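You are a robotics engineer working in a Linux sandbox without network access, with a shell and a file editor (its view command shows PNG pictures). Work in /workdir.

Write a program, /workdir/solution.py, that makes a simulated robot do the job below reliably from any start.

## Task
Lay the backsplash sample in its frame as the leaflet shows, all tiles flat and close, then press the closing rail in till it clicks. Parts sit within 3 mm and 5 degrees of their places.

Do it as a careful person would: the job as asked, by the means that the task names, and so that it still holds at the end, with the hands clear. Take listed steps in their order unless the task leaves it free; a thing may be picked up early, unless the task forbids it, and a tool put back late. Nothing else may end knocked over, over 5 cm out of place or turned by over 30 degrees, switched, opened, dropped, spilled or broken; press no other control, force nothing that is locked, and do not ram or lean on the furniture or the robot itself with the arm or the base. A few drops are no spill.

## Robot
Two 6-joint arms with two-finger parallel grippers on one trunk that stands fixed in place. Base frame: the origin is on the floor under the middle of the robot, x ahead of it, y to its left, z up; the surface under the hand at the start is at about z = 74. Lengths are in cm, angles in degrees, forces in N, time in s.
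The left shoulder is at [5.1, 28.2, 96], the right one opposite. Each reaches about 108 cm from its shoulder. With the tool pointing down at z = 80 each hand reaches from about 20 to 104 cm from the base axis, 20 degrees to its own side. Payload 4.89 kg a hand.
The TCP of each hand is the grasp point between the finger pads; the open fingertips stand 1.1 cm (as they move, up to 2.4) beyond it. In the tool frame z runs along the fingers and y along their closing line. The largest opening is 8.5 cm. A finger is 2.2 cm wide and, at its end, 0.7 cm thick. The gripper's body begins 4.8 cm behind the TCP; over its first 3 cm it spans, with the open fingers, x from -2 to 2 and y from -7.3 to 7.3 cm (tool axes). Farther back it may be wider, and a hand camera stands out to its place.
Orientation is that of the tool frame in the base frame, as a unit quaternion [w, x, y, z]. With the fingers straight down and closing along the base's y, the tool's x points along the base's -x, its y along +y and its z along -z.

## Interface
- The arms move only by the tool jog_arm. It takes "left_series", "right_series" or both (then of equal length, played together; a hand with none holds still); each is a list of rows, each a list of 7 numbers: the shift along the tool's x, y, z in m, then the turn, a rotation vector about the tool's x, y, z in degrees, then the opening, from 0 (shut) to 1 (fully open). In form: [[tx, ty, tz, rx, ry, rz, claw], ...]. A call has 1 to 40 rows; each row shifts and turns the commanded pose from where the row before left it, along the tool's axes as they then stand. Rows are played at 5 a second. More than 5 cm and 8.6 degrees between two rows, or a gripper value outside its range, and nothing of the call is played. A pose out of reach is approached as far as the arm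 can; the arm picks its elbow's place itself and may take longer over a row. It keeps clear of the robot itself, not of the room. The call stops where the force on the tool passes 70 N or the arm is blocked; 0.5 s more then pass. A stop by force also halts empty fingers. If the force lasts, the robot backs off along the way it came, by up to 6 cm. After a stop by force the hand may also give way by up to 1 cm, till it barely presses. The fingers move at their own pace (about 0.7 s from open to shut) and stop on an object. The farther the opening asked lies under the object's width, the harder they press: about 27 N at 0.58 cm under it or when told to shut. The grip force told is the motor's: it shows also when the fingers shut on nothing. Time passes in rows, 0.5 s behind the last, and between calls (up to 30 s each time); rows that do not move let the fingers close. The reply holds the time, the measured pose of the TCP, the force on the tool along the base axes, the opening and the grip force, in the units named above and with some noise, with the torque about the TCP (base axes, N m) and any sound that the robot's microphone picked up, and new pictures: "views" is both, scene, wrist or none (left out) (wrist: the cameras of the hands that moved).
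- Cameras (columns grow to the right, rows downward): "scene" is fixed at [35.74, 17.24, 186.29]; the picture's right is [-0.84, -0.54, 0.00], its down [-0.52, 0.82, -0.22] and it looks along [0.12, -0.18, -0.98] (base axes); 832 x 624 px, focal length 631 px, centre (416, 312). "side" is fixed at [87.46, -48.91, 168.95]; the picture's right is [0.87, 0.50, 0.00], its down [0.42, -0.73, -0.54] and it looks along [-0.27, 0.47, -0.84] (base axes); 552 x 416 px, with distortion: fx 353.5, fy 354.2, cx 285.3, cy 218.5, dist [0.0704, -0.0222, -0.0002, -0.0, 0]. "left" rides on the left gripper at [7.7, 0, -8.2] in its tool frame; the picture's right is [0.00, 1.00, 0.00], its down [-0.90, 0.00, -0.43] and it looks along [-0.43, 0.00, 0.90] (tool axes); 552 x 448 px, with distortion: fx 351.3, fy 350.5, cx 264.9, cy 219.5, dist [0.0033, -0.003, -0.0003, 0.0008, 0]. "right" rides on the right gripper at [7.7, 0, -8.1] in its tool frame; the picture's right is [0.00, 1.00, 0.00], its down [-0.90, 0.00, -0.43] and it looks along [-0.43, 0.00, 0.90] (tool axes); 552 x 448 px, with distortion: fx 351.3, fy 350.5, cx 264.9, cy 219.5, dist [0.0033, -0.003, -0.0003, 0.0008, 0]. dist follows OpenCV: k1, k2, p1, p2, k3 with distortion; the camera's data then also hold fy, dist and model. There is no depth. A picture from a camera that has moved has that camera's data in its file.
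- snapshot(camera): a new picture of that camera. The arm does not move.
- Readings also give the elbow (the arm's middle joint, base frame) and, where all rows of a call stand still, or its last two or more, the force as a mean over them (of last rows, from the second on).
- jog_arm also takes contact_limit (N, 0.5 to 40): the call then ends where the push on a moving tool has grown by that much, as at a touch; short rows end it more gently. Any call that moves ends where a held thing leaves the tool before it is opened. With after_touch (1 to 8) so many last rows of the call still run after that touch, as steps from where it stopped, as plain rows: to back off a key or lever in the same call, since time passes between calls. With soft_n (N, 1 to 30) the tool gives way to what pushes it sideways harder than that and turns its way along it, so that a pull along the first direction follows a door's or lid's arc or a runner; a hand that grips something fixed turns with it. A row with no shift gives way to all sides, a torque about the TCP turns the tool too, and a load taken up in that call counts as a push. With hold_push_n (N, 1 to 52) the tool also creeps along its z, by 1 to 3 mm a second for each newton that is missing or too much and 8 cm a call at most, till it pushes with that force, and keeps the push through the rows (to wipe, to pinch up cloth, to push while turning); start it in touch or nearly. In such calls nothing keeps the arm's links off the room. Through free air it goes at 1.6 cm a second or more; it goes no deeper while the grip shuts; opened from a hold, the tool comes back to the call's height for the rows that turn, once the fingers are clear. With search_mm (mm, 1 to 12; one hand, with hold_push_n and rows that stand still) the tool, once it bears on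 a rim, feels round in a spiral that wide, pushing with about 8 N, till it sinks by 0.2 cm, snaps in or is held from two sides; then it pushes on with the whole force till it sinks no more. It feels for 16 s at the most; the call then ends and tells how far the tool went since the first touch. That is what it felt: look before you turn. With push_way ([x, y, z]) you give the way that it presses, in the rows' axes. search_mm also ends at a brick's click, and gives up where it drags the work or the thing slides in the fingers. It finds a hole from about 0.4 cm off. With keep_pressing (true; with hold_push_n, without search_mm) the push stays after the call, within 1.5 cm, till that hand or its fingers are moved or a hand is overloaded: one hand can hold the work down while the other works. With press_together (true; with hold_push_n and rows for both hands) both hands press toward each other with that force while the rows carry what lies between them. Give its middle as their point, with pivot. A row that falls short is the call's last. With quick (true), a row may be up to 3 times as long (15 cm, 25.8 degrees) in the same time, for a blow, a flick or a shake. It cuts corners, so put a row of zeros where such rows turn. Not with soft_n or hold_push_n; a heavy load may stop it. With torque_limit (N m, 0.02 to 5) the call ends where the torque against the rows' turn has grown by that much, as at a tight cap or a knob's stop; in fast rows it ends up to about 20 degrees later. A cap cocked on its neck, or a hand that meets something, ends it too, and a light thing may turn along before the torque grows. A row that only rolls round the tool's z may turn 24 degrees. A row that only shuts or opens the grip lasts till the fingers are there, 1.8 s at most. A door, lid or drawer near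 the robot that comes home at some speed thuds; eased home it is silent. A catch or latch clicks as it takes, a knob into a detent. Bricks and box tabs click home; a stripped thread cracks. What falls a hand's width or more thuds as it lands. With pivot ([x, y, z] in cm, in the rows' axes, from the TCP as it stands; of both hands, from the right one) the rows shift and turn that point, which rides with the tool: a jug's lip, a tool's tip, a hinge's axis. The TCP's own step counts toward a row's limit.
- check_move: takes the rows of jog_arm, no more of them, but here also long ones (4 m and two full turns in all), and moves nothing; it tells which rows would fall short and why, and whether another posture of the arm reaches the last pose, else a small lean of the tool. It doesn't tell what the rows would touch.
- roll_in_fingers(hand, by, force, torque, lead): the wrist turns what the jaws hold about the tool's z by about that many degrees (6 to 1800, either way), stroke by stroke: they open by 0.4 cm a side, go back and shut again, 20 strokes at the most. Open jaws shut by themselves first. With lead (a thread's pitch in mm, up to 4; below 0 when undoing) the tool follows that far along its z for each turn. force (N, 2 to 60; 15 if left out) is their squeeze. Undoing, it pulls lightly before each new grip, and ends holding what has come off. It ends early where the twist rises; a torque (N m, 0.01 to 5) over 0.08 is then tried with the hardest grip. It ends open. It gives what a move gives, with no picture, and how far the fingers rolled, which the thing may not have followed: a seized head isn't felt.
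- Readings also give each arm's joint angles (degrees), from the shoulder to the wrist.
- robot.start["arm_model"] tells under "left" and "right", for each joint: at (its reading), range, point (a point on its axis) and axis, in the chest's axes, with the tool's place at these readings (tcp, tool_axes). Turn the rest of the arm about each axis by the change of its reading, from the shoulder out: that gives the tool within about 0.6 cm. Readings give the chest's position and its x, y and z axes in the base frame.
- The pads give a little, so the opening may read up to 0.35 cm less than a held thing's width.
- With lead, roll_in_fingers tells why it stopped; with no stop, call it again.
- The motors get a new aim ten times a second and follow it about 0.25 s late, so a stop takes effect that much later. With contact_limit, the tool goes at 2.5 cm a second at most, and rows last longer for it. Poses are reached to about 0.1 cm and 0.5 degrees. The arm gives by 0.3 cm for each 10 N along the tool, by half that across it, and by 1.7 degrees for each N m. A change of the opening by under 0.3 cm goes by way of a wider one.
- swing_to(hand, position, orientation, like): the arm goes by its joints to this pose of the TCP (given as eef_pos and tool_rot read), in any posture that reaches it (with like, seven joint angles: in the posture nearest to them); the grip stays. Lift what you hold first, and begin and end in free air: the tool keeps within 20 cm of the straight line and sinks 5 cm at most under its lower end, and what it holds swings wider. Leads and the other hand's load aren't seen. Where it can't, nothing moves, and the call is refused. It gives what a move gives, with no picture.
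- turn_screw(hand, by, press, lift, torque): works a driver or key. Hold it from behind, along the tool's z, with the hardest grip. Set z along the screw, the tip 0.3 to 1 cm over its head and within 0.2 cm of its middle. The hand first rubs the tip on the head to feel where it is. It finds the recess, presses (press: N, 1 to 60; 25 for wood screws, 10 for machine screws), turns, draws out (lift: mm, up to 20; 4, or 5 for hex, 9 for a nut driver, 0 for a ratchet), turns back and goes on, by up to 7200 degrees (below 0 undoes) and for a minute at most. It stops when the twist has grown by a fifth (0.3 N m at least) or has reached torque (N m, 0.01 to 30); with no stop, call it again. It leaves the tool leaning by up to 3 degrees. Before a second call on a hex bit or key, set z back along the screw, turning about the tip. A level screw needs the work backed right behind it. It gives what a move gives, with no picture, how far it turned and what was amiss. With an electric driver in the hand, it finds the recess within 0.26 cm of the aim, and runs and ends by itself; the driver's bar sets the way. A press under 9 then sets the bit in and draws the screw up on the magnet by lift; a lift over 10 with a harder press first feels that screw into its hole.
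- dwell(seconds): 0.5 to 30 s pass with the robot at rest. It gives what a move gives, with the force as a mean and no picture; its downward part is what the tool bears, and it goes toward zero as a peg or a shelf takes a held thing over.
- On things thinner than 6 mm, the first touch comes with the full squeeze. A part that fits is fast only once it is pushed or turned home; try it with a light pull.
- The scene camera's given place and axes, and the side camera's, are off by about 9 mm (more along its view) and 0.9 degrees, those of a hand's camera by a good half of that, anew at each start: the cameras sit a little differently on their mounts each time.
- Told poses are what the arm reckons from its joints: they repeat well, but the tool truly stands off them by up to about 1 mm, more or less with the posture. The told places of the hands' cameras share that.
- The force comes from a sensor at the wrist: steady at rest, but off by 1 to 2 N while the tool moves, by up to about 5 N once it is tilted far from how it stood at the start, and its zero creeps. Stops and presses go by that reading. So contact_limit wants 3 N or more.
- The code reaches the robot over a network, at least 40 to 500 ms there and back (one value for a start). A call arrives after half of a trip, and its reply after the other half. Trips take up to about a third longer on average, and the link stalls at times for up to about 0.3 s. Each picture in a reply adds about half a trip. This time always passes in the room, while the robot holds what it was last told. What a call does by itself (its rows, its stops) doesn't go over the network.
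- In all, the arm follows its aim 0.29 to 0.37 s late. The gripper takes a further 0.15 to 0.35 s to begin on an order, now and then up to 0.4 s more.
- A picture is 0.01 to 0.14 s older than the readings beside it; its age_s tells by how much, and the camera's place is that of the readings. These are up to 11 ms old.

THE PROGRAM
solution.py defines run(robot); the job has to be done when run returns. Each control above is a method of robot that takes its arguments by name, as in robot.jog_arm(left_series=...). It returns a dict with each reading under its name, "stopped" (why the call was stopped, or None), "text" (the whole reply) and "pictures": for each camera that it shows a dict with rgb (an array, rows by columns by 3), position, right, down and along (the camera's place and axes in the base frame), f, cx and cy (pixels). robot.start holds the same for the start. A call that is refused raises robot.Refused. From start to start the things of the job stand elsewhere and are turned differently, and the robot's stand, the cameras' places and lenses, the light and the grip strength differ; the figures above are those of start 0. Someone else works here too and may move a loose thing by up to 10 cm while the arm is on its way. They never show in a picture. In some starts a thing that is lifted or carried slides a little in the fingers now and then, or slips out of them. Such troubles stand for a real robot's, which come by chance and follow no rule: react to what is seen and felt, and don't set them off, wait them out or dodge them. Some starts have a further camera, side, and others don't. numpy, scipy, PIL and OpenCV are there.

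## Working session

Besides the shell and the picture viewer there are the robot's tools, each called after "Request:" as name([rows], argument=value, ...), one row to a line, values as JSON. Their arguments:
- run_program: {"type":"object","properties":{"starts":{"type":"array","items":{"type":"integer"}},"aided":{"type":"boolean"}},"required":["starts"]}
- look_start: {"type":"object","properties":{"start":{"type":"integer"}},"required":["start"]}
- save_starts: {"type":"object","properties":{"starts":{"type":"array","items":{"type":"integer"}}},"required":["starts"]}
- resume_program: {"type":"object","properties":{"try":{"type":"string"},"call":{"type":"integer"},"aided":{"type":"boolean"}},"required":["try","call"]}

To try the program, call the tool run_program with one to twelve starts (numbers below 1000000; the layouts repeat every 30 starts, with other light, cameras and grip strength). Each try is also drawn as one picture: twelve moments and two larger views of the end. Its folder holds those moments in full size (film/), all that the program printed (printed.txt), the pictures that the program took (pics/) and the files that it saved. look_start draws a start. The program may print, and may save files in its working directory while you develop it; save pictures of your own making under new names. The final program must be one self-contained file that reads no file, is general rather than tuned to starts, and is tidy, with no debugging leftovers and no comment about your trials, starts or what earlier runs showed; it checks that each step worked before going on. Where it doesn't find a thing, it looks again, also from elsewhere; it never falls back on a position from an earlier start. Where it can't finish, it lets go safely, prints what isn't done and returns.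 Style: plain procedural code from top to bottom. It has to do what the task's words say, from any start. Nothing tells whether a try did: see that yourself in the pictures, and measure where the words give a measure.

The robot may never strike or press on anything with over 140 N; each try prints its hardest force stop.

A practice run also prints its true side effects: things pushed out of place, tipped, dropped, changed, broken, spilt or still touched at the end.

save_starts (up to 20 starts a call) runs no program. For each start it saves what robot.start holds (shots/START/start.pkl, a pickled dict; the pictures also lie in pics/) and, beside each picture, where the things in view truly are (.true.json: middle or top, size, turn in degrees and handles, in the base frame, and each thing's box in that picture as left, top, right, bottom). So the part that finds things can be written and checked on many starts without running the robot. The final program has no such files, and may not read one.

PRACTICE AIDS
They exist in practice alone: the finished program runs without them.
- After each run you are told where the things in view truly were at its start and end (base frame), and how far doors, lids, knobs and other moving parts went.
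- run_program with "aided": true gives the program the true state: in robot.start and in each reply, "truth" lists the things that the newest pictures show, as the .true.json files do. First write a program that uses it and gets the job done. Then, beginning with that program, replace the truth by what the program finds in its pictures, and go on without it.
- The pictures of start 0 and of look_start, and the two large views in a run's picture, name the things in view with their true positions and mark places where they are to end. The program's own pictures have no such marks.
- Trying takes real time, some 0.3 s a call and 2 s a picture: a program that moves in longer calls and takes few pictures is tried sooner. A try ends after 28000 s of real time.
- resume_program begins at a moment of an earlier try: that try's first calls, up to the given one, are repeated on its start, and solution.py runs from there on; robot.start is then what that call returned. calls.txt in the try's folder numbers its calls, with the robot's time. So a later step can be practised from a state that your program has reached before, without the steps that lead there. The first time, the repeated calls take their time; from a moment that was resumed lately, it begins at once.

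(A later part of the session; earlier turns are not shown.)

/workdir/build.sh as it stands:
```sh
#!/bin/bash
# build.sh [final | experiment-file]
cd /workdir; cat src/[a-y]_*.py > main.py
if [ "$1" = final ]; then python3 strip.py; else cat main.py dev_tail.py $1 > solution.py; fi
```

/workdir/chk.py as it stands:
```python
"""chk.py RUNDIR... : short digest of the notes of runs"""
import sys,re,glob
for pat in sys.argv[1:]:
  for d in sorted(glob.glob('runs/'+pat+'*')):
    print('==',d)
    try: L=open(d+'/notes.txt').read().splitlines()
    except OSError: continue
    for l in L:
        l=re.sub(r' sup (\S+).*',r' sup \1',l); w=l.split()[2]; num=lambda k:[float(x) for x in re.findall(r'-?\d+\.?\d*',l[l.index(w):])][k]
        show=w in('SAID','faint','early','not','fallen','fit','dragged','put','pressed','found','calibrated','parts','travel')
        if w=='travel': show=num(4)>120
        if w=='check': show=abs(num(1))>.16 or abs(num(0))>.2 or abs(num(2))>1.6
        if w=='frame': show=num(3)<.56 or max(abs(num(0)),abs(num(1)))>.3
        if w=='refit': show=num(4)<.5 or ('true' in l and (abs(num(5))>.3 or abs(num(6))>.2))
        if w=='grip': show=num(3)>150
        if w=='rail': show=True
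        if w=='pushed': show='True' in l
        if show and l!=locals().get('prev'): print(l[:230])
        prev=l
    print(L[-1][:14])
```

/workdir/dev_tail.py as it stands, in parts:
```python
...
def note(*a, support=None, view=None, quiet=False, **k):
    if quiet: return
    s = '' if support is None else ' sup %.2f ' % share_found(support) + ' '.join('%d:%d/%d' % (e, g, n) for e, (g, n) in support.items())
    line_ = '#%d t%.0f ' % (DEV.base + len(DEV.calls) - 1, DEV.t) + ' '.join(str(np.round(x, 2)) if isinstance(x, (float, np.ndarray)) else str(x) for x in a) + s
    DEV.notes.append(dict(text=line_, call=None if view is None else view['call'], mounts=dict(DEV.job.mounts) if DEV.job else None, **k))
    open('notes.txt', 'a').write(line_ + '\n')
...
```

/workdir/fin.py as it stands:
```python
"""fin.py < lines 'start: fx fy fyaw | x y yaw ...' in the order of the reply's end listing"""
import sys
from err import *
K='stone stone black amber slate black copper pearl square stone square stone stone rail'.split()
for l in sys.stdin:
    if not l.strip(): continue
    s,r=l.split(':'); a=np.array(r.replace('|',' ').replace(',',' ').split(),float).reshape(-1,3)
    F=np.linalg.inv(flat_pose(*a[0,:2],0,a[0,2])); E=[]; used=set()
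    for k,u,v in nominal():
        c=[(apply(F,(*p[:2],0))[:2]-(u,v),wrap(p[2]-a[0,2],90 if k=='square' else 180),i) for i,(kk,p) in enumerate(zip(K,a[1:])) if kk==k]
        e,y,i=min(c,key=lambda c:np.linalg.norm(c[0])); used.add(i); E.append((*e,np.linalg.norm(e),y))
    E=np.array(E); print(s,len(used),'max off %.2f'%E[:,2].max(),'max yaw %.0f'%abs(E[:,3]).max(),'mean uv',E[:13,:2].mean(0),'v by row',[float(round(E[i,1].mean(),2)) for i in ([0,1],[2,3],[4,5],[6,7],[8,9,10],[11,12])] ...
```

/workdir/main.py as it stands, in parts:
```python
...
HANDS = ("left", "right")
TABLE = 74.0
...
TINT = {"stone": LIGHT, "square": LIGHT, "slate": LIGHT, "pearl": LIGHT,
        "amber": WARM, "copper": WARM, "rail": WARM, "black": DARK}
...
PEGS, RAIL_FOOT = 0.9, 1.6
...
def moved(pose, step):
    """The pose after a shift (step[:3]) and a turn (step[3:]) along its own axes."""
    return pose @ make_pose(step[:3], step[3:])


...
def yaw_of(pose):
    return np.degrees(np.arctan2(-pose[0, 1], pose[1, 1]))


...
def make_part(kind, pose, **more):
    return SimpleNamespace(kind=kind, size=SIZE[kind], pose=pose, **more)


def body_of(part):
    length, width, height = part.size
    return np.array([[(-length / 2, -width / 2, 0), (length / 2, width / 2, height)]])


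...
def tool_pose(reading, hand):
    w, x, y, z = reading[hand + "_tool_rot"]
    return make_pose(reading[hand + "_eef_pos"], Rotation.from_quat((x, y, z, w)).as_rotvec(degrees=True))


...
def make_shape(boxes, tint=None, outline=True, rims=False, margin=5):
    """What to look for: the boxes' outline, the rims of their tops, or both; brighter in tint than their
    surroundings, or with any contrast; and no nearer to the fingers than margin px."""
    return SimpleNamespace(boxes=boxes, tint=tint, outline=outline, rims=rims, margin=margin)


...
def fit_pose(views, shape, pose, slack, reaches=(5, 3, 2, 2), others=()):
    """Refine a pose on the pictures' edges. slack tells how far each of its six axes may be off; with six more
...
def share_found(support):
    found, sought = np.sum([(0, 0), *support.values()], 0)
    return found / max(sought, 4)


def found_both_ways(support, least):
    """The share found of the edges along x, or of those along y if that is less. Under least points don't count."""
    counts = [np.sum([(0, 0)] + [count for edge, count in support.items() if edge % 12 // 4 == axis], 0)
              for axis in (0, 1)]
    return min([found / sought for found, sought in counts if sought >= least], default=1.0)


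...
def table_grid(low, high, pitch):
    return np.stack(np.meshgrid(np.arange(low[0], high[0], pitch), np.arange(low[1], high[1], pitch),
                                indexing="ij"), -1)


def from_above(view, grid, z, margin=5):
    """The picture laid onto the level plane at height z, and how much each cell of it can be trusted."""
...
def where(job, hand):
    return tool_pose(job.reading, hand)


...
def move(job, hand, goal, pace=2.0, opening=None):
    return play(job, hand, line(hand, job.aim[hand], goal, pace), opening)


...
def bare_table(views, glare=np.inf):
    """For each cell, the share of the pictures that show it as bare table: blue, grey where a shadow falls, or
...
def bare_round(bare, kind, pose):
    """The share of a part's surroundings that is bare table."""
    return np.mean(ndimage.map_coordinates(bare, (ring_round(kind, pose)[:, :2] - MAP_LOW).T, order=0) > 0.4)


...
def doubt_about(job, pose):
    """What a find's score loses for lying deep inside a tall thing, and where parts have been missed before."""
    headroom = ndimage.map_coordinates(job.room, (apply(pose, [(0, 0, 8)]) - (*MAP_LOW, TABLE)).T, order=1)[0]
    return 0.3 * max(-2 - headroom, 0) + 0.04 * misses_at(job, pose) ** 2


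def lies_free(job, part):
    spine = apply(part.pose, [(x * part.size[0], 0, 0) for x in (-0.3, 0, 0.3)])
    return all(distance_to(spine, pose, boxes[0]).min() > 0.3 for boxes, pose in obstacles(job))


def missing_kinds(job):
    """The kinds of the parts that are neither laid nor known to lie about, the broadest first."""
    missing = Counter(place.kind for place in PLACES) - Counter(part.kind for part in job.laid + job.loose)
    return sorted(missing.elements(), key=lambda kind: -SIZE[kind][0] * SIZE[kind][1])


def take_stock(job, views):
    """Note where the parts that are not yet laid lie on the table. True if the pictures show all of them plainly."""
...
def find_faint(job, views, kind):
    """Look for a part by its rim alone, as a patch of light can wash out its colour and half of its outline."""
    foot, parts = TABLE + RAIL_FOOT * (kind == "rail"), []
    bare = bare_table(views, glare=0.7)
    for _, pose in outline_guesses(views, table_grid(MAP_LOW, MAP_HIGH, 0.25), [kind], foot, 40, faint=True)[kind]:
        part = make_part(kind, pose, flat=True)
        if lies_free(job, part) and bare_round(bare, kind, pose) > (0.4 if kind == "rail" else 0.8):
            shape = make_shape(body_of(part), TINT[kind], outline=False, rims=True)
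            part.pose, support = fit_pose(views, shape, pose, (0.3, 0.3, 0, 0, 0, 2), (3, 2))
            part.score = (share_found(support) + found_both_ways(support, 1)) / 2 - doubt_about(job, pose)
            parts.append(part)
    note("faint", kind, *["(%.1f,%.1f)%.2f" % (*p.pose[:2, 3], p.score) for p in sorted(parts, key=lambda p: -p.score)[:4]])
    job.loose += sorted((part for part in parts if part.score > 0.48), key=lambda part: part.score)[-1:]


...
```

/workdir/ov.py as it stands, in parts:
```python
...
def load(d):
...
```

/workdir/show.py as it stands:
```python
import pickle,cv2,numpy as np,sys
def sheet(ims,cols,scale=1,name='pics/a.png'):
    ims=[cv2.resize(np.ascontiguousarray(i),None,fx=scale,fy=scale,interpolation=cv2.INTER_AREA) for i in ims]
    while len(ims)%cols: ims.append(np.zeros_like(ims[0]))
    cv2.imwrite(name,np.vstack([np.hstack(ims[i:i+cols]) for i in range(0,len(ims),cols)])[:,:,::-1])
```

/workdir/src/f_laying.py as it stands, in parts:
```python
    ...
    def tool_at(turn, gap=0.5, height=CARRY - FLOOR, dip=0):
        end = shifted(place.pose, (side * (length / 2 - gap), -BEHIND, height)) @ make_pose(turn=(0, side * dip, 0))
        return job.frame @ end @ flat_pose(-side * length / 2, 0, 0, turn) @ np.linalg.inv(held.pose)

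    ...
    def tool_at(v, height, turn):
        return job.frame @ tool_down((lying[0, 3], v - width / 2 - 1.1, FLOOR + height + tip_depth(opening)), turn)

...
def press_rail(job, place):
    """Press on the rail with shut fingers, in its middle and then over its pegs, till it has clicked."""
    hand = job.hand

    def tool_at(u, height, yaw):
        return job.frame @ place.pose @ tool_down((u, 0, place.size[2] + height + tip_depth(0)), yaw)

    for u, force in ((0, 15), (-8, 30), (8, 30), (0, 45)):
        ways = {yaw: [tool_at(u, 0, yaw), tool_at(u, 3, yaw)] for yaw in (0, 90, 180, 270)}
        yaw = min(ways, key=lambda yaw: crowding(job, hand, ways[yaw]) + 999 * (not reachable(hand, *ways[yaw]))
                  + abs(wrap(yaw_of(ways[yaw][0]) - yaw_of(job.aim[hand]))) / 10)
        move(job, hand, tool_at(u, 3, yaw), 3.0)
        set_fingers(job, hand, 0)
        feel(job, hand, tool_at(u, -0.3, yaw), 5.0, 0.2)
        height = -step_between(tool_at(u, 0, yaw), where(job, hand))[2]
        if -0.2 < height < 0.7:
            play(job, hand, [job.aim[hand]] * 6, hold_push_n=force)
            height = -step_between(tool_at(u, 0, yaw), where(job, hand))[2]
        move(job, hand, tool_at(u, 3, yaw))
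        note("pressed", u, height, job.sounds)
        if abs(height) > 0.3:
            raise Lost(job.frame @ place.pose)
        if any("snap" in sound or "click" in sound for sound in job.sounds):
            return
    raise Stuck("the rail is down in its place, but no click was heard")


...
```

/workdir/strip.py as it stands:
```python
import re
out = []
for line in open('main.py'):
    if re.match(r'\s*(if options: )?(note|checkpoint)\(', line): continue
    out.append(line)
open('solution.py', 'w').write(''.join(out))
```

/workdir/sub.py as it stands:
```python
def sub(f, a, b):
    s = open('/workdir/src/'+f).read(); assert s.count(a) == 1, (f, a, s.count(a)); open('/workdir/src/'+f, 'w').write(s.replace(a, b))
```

```bash
cd /workdir && cat > t58.py <<'E'
import pickle,numpy as np
R=pickle.load(open('faint0.pkl','rb'))+pickle.load(open('faint1.pkl','rb'))
s=lambda r:r[4]-r[6]-1.5*max(.8-r[5],0)
for kind in ('stone','square','amber','pearl','copper','black'):
    F=sorted([r for r in R if not r[7] and r[1]==kind],key=s)[::-1]
    print(kind,'true low',np.sort([s(r) for r in R if r[7] and r[1]==kind])[:4].round(2),'| false>.48:',sum(s(r)>.48 for r in F),'old',sum(r[4]-r[6]>.48 and r[5]>.8 for r in F),*['%s(%.0f,%.0f)%.2f/%.2f'%(r[0][-3:],r[2],r[3],s(r),r[5]) for r in F[:4]])
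E
python3 t58.py; cat > t59.py <<'E'
from ov import *
ims=[]
for d,kind,x,y in (('030_start433','black',58,-66),('031_start457','black',52,-66),('030_start445','pearl',89,-23)):
    calls,notes,T,view=load(d); n=[n for n in notes if 'rated' in n][0]; V=[view(i,n['mounts']) for i in n['views']]
    g=table_grid((x-14,y-14),(x+14,y+14),.125); S=[from_above(v,g,75.2) for v in V]
    for c,w in sorted(S,key=lambda s:-s[1].mean())[:2]: ims.append(np.uint8(np.clip(1.4*(np.exp(c)-12),0,255))[::-1,::-1].copy())
sheet(ims,6,1)
E
python3 t59.py
```

```text
stone true low [0.52 0.54 0.57 0.61] | false>.48: 3 old 3 454(40,-62)0.55/1.00 428(84,-54)0.52/0.91 438(84,-54)0.49/0.91 432(85,-59)0.48/0.82
square true low [0.73 0.76 0.77 0.77] | false>.48: 2 old 2 438(87,-54)0.55/0.86 428(87,-54)0.53/0.91 439(52,-61)0.43/0.77 454(97,-49)0.42/0.91
amber true low [0.29 0.52 0.55 0.57] | false>.48: 0 old 0 432(52,-62)0.47/0.68 438(53,-57)0.45/0.77 454(74,-40)0.44/0.86 213(52,-62)0.43/0.86
pearl true low [0.51 0.53 0.61 0.63] | false>.48: 14 old 2 445(89,-23)0.68/0.64 432(84,12)0.62/0.73 433(89,-26)0.60/0.64 438(86,-20)0.59/0.73
copper true low [0.54 0.71 0.72 0.73] | false>.48: 2 old 2 449(58,-57)0.58/0.91 433(58,-67)0.50/1.00 231(66,-62)0.42/0.73 455(66,-40)0.36/0.73
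black true low [0.14 0.27 0.41 0.41] | false>.48: 26 old 10 433(58,-66)0.90/1.00 457(52,-66)0.81/0.91 434(53,-66)0.80/0.77 432(53,-66)0.80/0.77
```

View /workdir/pics/a.png

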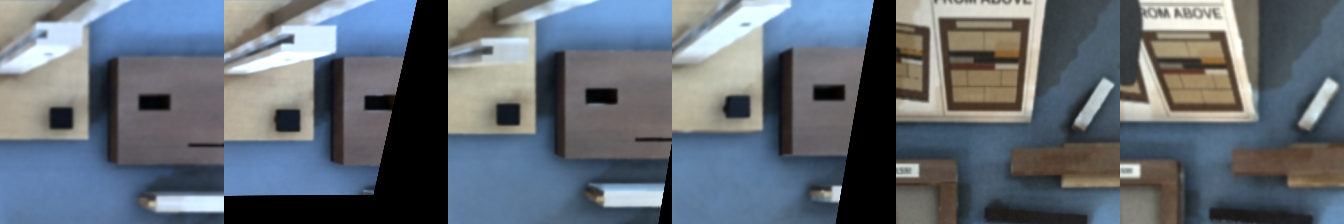

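```bash
cd /workdir && python3 - <<'E'
from sub import sub
sub('d_finding.py', '''    """Look for a part by its rim alone, as a patch of light can wash out its colour and half of its outline."""
    foot, parts = TABLE + RAIL_FOOT * (kind == "rail"), []
    bare = bare_table(views, glare=0.7)
''', '''    """Look for a part by its rim alone, as a patch of light can wash out its colour and half of its outline."""
    foot, usually_bare = (TABLE + RAIL_FOOT, 0.4) if kind == "rail" else (TABLE, 0.8)
    bare, parts = bare_table(views, glare=0.7), []
''')
sub('d_finding.py', '''        part = make_part(kind, pose, flat=True)
        if lies_free(job, part) and bare_round(bare, kind, pose) > (0.4 if kind == "rail" else 0.8):
            shape = make_shape(body_of(part), TINT[kind], outline=False, rims=True)
            part.pose, support = fit_pose(views, shape, pose, (0.3, 0.3, 0, 0, 0, 2), (3, 2))
            part.score = (share_found(support) + found_both_ways(support, 1)) / 2 - doubt_about(job, pose)
''', '''        part = make_part(kind, pose, flat=True)
        doubt = doubt_about(job, pose) + 1.5 * max(usually_bare - bare_round(bare, kind, pose), 0)
        if doubt < 0.5 and lies_free(job, part):
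            shape = make_shape(body_of(part), TINT[kind], outline=False, rims=True)
            part.pose, support = fit_pose(views, shape, pose, (0.3, 0.3, 0, 0, 0, 2), (3, 2))
            part.score = (share_found(support) + found_both_ways(support, 1)) / 2 - doubt
''')
E
./build.sh; cat > t60.py <<'E'
from ov import *
calls,notes,T,view=load('031_start452')
for i in range(len(calls)-5,len(calls)):
    c=calls[i]; h=[k[:-7] for k in c['kw'] if k.endswith('_series')][0]
    print(i,h,len(c['kw'][h+'_series']),c[h+'_eef_pos'],round(yaw_of(tool_pose(c,h))),c[h+'_joint angles'],c['stopped'],c[h+'_wrist_force'])
print(calls[-1]['text'][:300])
a=tool_pose(calls[-2],'right')
for r in calls[-1]['kw']['right_series']: a=moved(a,np.array(r[:6])*(100,100,100,1,1,1))
print('rows lead from the reading before to',a[:3,3],yaw_of(a))
# how far readings lie from where the rows lead, over all long free moves
D=[]
for d in sorted(glob.glob('runs/03[01]*')):
    calls,notes,T,view=load(d)
    for i in range(1,len(calls)):
        c=calls[i]
        for h in HANDS:
            rows=c['kw'].get(h+'_series',[])
            if len(rows)>8 and not c['stopped'] and 'contact_limit' not in c['kw'] and 'hold_push_n' not in c['kw']:
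                a=tool_pose(calls[i-1],h)
                for r in rows: a=moved(a,np.array(r[:6])*(100,100,100,1,1,1))
                D.append(np.linalg.norm(a[:3,3]-c[h+'_eef_pos']))
print(len(D),np.percentile(D,[50,90,99,100]))
E
python3 t60.py; cat runs/03[01]*/printed.txt | grep -c "stopped on its way"; python3 - <<'E'
from ov import *
import main
main.note=lambda *a,**k:a[0]=='faint' and print('   ',*a)
for d in ('031_start451','030_start443'):
    calls,notes,T,view=load(d); pts,room=pickle.load(open('runs/'+d+'/points.pkl','rb'))
    n=[n for n in notes if 'rated' in n][2]; V=[view(i,n['mounts']) for i in n['views']]
    job=SimpleNamespace(room=room,frame=n['frame'],laid=[],loose=[],missed=[]); take_stock(job,V); print(d,missing_kinds(job))
    for k in missing_kinds(job): find_faint(job,V,k)
E
```

```text
360 right 6 [59.32, 5.74, 79.38] -88 [31.1, 43.0, 0.0, 83.9, 126.9, 90.1, 119.4] None [-3.8, -2.9, 14.8]
361 right 2 [59.28, 5.85, 81.78] -88 [31.2, 41.1, 0.0, 83.1, 124.3, 90.1, 119.5] None [-0.7, -0.4, 0.4]
362 left 1 [38.01, 37.95, 114.0] 0 [-17.5, -27.6, 0.0, 111.0, 83.4, 89.8, -17.2] None [0.0, -0.8, -0.4]
363 right 3 [59.29, 5.84, 85.43] -88 [31.2, 38.4, 0.0, 81.7, 120.2, 90.1, 119.5] None [0.0, -0.8, 0.2]
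364 right 15 [37.96, -38.0, 113.33] 0 [-17.6, -27.9, 0.0, 112.2, 84.5, 89.8, -17.8] None [-0.4, -0.9, 1.0]
t: 832.8
left_eef_pos: [38.02, 37.95, 114.0]
left_tool_rot: [0.001, -0.003, 1.0, -0.002]
left_wrist_force: [-0.1, -0.7, -0.4]
left_wrist_torque: [0.09, -0.02, 0.0]
left_width: 8.52
left_grip_force: 0.1
left_joint angles: [-17.5, -27.6, 0.0, 111.0, 83.4, 89.8, -17.2]
left_elbow: [-12.62, 35.41, 133.7
rows lead from the reading before to [ 37.97 -37.9  113.46] 0.0013672695246310543
1236 [0.09 0.2  0.33 0.44]
1
031_start451 ['stone']
    faint stone (33.2,22.7)0.74 (32.2,26.2)0.33 (51.7,-55.2)0.27 (70.5,16.4)0.20
030_start443 ['stone', 'stone']
    faint stone (36.3,19.6)0.61 (58.1,19.0)0.57 (60.2,16.2)0.29 (70.8,-58.9)0.26
    faint stone (58.1,19.0)0.57 (60.2,16.2)0.29 (70.8,-58.9)0.26 (59.4,-54.6)0.20
```

```bash
cd /workdir && python3 - <<'E'
from sub import sub
sub('f_laying.py', '''        move(job, hand, tool_at(u, 3, yaw))
        note("pressed"''', '''        move(job, hand, tool_at(u, 3, yaw))
        job.aim[hand] = where(job, hand)
        note("pressed"''')
E
./build.sh; python3 fin.py <<'E'
444: 43.8 0.4 -22|41.9 9.3 -22,36.4 -4.6 -22,48.1 1.5 158,51.4 1.9 158,38.7 5.2 -22,42.1 5.6 158,40.8 2.6 -22,50.2 -1.1 158,35.9 1.0 68,51.2 5.6 158,49.8 -4.6 -22,45.7 -8.3 -22,42.8 -1.8 158,39.5 -10.3 158
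446: 59.6 0.2 -90|52.1 -4.7 -90,57.3 0.3 90,62.2 -3.4 -90,63.9 -6.4 90,62.2 6.7 90,63.9 3.7 90,60.6 3.7 -90,60.6 -6.3 -90,57.3 7.7 0,67.2 5.2 90,57.2 -7.3 0,67.2 -4.7 -90,52.2 5.2 -90,48.1 0.2 -90
449: 69.1 5.1 -85|66.8 5.0 -85,62.2 -0.5 96,73.0 9.0 -85,73.9 -1.0 -85,71.1 11.9 -85,72.0 1.8 95,69.7 8.7 -85,70.6 -1.3 95,66.1 12.4 95,76.1 10.8 -85,67.4 -2.5 -85,61.3 9.5 -85,77.1 0.9 95,57.6 4.1 95
452: 70.8 6.1 -88|78.5 1.4 92,63.3 10.9 92,73.5 2.6 91,75.2 -0.3 -89,73.2 12.7 92,75.0 9.7 92,71.7 9.6 92,71.9 -0.4 92,68.2 13.6 -178,78.2 11.3 -88,68.6 -1.4 2,68.4 6.1 -88,63.5 1.0 92,59.3 5.8 92
453: 67.8 -4.0 -89|60.4 0.9 -89,65.5 -4.0 91,70.5 -7.5 91,72.2 -10.5 91,70.3 2.5 -89,72.0 -0.5 -89,68.7 -0.5 91,68.9 -10.6 -89,65.5 -11.5 0,75.3 1.1 -89,65.4 3.5 1,75.4 -8.9 91,60.4 -9.0 -89,56.3 -4.2 -89
454: 76.6 4.9 -94|83.8 -0.6 86,74.2 5.2 -94,79.0 1.2 -94,80.4 -1.9 -94,79.7 11.2 -94,81.1 8.1 -94,77.9 8.4 86,77.1 -1.6 -94,74.8 12.7 -94,84.5 9.4 86,73.7 -2.3 176,69.6 10.5 86,68.8 0.5 86,65.2 5.8 86
455: 70.4 8.2 -80|68.1 7.9 100,64.0 2.0 -80,74.0 12.4 100,75.8 2.5 -80,71.9 15.1 100,73.6 5.2 100,70.8 11.9 100,72.5 1.9 -80,66.7 15.2 -170,77.0 14.5 -80,69.4 0.5 -80,62.3 11.9 -80,78.7 4.7 -80,59.1 6.2 -80
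456: 62.6 4.1 -87|70.4 -0.5 -87,55.1 8.8 -87,65.4 0.7 93,67.2 -2.2 -87,64.9 10.7 -87,66.7 7.8 93,63.4 7.6 -87,63.9 -2.4 -87,60.6 -3.5 -178,55.5 -1.2 93,59.9 11.5 -177,60.3 4.0 -87,69.9 9.4 93,51.1 3.5 93
457: 66.4 -5.3 -92|64.1 -5.2 88,59.2 0.0 88,68.9 -8.9 88,70.5 -12.0 88,69.2 1.1 -92,70.8 -1.9 88,67.5 -1.8 88,67.2 -11.9 -92,64.3 2.3 88,74.1 -0.5 -92,63.9 -12.7 -1,58.9 -10.0 -91,73.8 -10.5 88,54.9 -5.0 -92
E
python3 chk.py 031 | grep -v " rail at\| found \| pressed 0 -\?0.[01]\|calibrated\|snap\| parts \| fallen \(stone\|square\|copper\)\|^#[0-9]* t[0-9]* [a-z]\{0,4\}$\|frame .* 0\.\(49\|5[0-9]*\) sup" | cut -c1-125
```

```text
444 14 max off 0.17 max yaw 0 mean uv [-0.04  0.09] v by row [0.07, 0.04, 0.09, 0.13, 0.1, 0.12]
446 14 max off 0.22 max yaw 0 mean uv [-0.01  0.12] v by row [0.1, 0.13, 0.1, 0.17, 0.17, 0.05]
449 14 max off 0.22 max yaw 1 mean uv [-0.05  0.1 ] v by row [0.04, 0.07, 0.09, 0.09, 0.16, 0.13]
452 14 max off 0.19 max yaw 1 mean uv [-0.01  0.09] v by row [0.05, 0.08, 0.1, 0.11, 0.1, 0.1]
453 14 max off 0.23 max yaw 1 mean uv [0.01 0.12] v by row [0.05, 0.11, 0.13, 0.14, 0.17, 0.1]
454 14 max off 0.23 max yaw 0 mean uv [-0.06  0.11] v by row [0.07, 0.1, 0.15, 0.17, 0.12, 0.08]
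455 14 max off 0.22 max yaw 0 mean uv [-0.03  0.14] v by row [0.08, 0.13, 0.15, 0.17, 0.14, 0.14]
456 14 max off 0.27 max yaw 1 mean uv [0.01 0.13] v by row [0.06, 0.11, 0.13, 0.14, 0.16, 0.19]
457 14 max off 0.26 max yaw 1 mean uv [-0.02  0.14] v by row [0.05, 0.14, 0.1, 0.17, 0.2, 0.14]
== runs/031_start444
#101 t221 frame [0.08 0.04 0.12] 0.4 sup 0.57
#318 t666 frame [-0.03  0.02  0.03] 0.45 sup 0.54
== runs/031_start446
#84 t228 faint stone (40.6,33.7)0.94 (35.4,14.7)0.78 (56.5,21.1)0.69 (39.1,32.2)0.42
#84 t228 faint stone (35.4,14.7)0.78 (56.5,21.1)0.69 (82.3,-56.5)0.37 (37.5,17.0)0.27
#84 t228 faint stone (56.5,21.1)0.69 (82.3,-56.5)0.37
#114 t326 frame [ 0.09 -0.1   0.39] 0.48 sup 0.58
#200 t519 frame [-0.   -0.07  0.17] 0.45 sup 0.55
== runs/031_start449
== runs/031_start451
#84 t244 faint stone (70.5,16.4)0.20
#113 t349 SAID stopped in row 6 (left hand): the held thing left the tool; the commanded pose is now the measured one
#120 t367 fit fallen [77.  19.8 74. ]4.98 0.81 [77.  19.8 74. ]4.98 0.81 [77.  19.8 74. ]4.98 0.81
#316 t870 refit square [-0.9  -0.63  0.    1.96] 0.0  sup 0.07
#323 t890 fit fallen [82.6 31.5 74. ]4.98 0.72 [82.6 31.5 74. ]4.98 0.72 [82.6 31.5 74. ]4.98 0.72
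#351 t962 SAID stopped in row 6 (left hand): the held thing left the tool; the commanded pose is now the measured one
#358 t984 fit fallen [52.2 31.6 74. ]4.98 0.77 [52.2 31.6 74. ]4.98 0.77 [52.2 31.6 74. ]4.98 0.77
#415 t1124 faint stone (75.8,-59.2)0.17
#422 t1163 fit fallen [ 63.2 -12.1  76.6]4.98 0.59 [ 63.2 -12.1  76.6]4.98 0.58 [65.2 -9.4 76.6]4.98 0.43
#458 t1255 faint stone (75.8,-59.1)0.21
#465 t1292 fit fallen [60.9  2.5 76.6]4.98 0.53 [60.9  2.5 76.6]4.98 0.53 [ 63.2 -12.2  76.6]4.98 0.48
== runs/031_start452
== runs/031_start453
#99 t259 fit fallen [69.2 14.8 74. ]4.98 0.76 [69.2 14.8 74. ]4.98 0.75 [69.2 14.8 74. ]4.98 0.75
#127 t314 SAID stopped in row 3 (left hand): the held thing left the tool; the commanded pose is now the measured one
#134 t328 fit fallen [67.2 28.  74. ]4.98 0.96 [67.2 28.  74. ]4.98 0.96 [67.2 28.  74. ]4.98 0.96
#140 t346 SAID stopped in row 6 (left hand): the held thing left the tool; the commanded pose is now the measured one
#147 t359 fit fallen [67.2 28.  74. ]4.98 0.89 [67.2 28.  74. ]4.98 0.89 [67.2 28.  74. ]4.98 0.89
#262 t592 frame [-0.03 -0.03 -0.02] 0.42 sup 0.53
#285 t634 early [ 0.52 -0.05  0.71  0.08 -0.33  0.2 ] 
#289 t646 put down pearl [ 50. -30.  74.] 0.7 (6.98, 1.63, 1.2) False
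#409 t877 frame [-0.01 -0.08 -0.14] 0.48 sup 0.60
== runs/031_start454
#61 t164 fit fallen [92.2 28.3 74. ]4.98 0.88 [92.2 28.3 74. ]4.98 0.88 [92.2 28.3 74. ]4.98 0.88
== runs/031_start455
== runs/031_start456
#84 t207 faint stone (46.5,38.7)0.72 (87.2,-51.6)0.40 (84.7,-49.1)0.36 (75.7,-49.3)0.19
== runs/031_start457
#55 t154 SAID stopped in row 6 (left hand): the held thing left the tool; the commanded pose is now the measured one
#62 t170 fit fallen [70.9 13.8 74. ]4.98 0.89 [70.9 13.8 74. ]4.98 0.89 [70.9 13.8 74. ]4.98 0.89
#74 t204 fit fallen [70.3 18.9 74. ]4.98 0.99 [70.3 18.9 74. ]4.98 0.99 [70.3 18.9 74. ]4.98 0.99
#213 t536 SAID stopped in row 6 (right hand): the held thing left the tool; the commanded pose is now the measured one
#220 t554 fit fallen [ 39.9 -43.1  74. ]1.63 1.00 [ 39.9 -43.1  74. ]1.63 1.00 [ 39.9 -43.1  74. ]1.63 1.00
#250 t638 frame [ 0.01 -0.05  0.13] 0.48 sup 0.77
#361 t901 frame [0.02 0.03 0.01] 0.3 sup 0.34
```

```bash
cd /workdir; ./build.sh; python3 -c "import solution"
```

```text
(no output)
```

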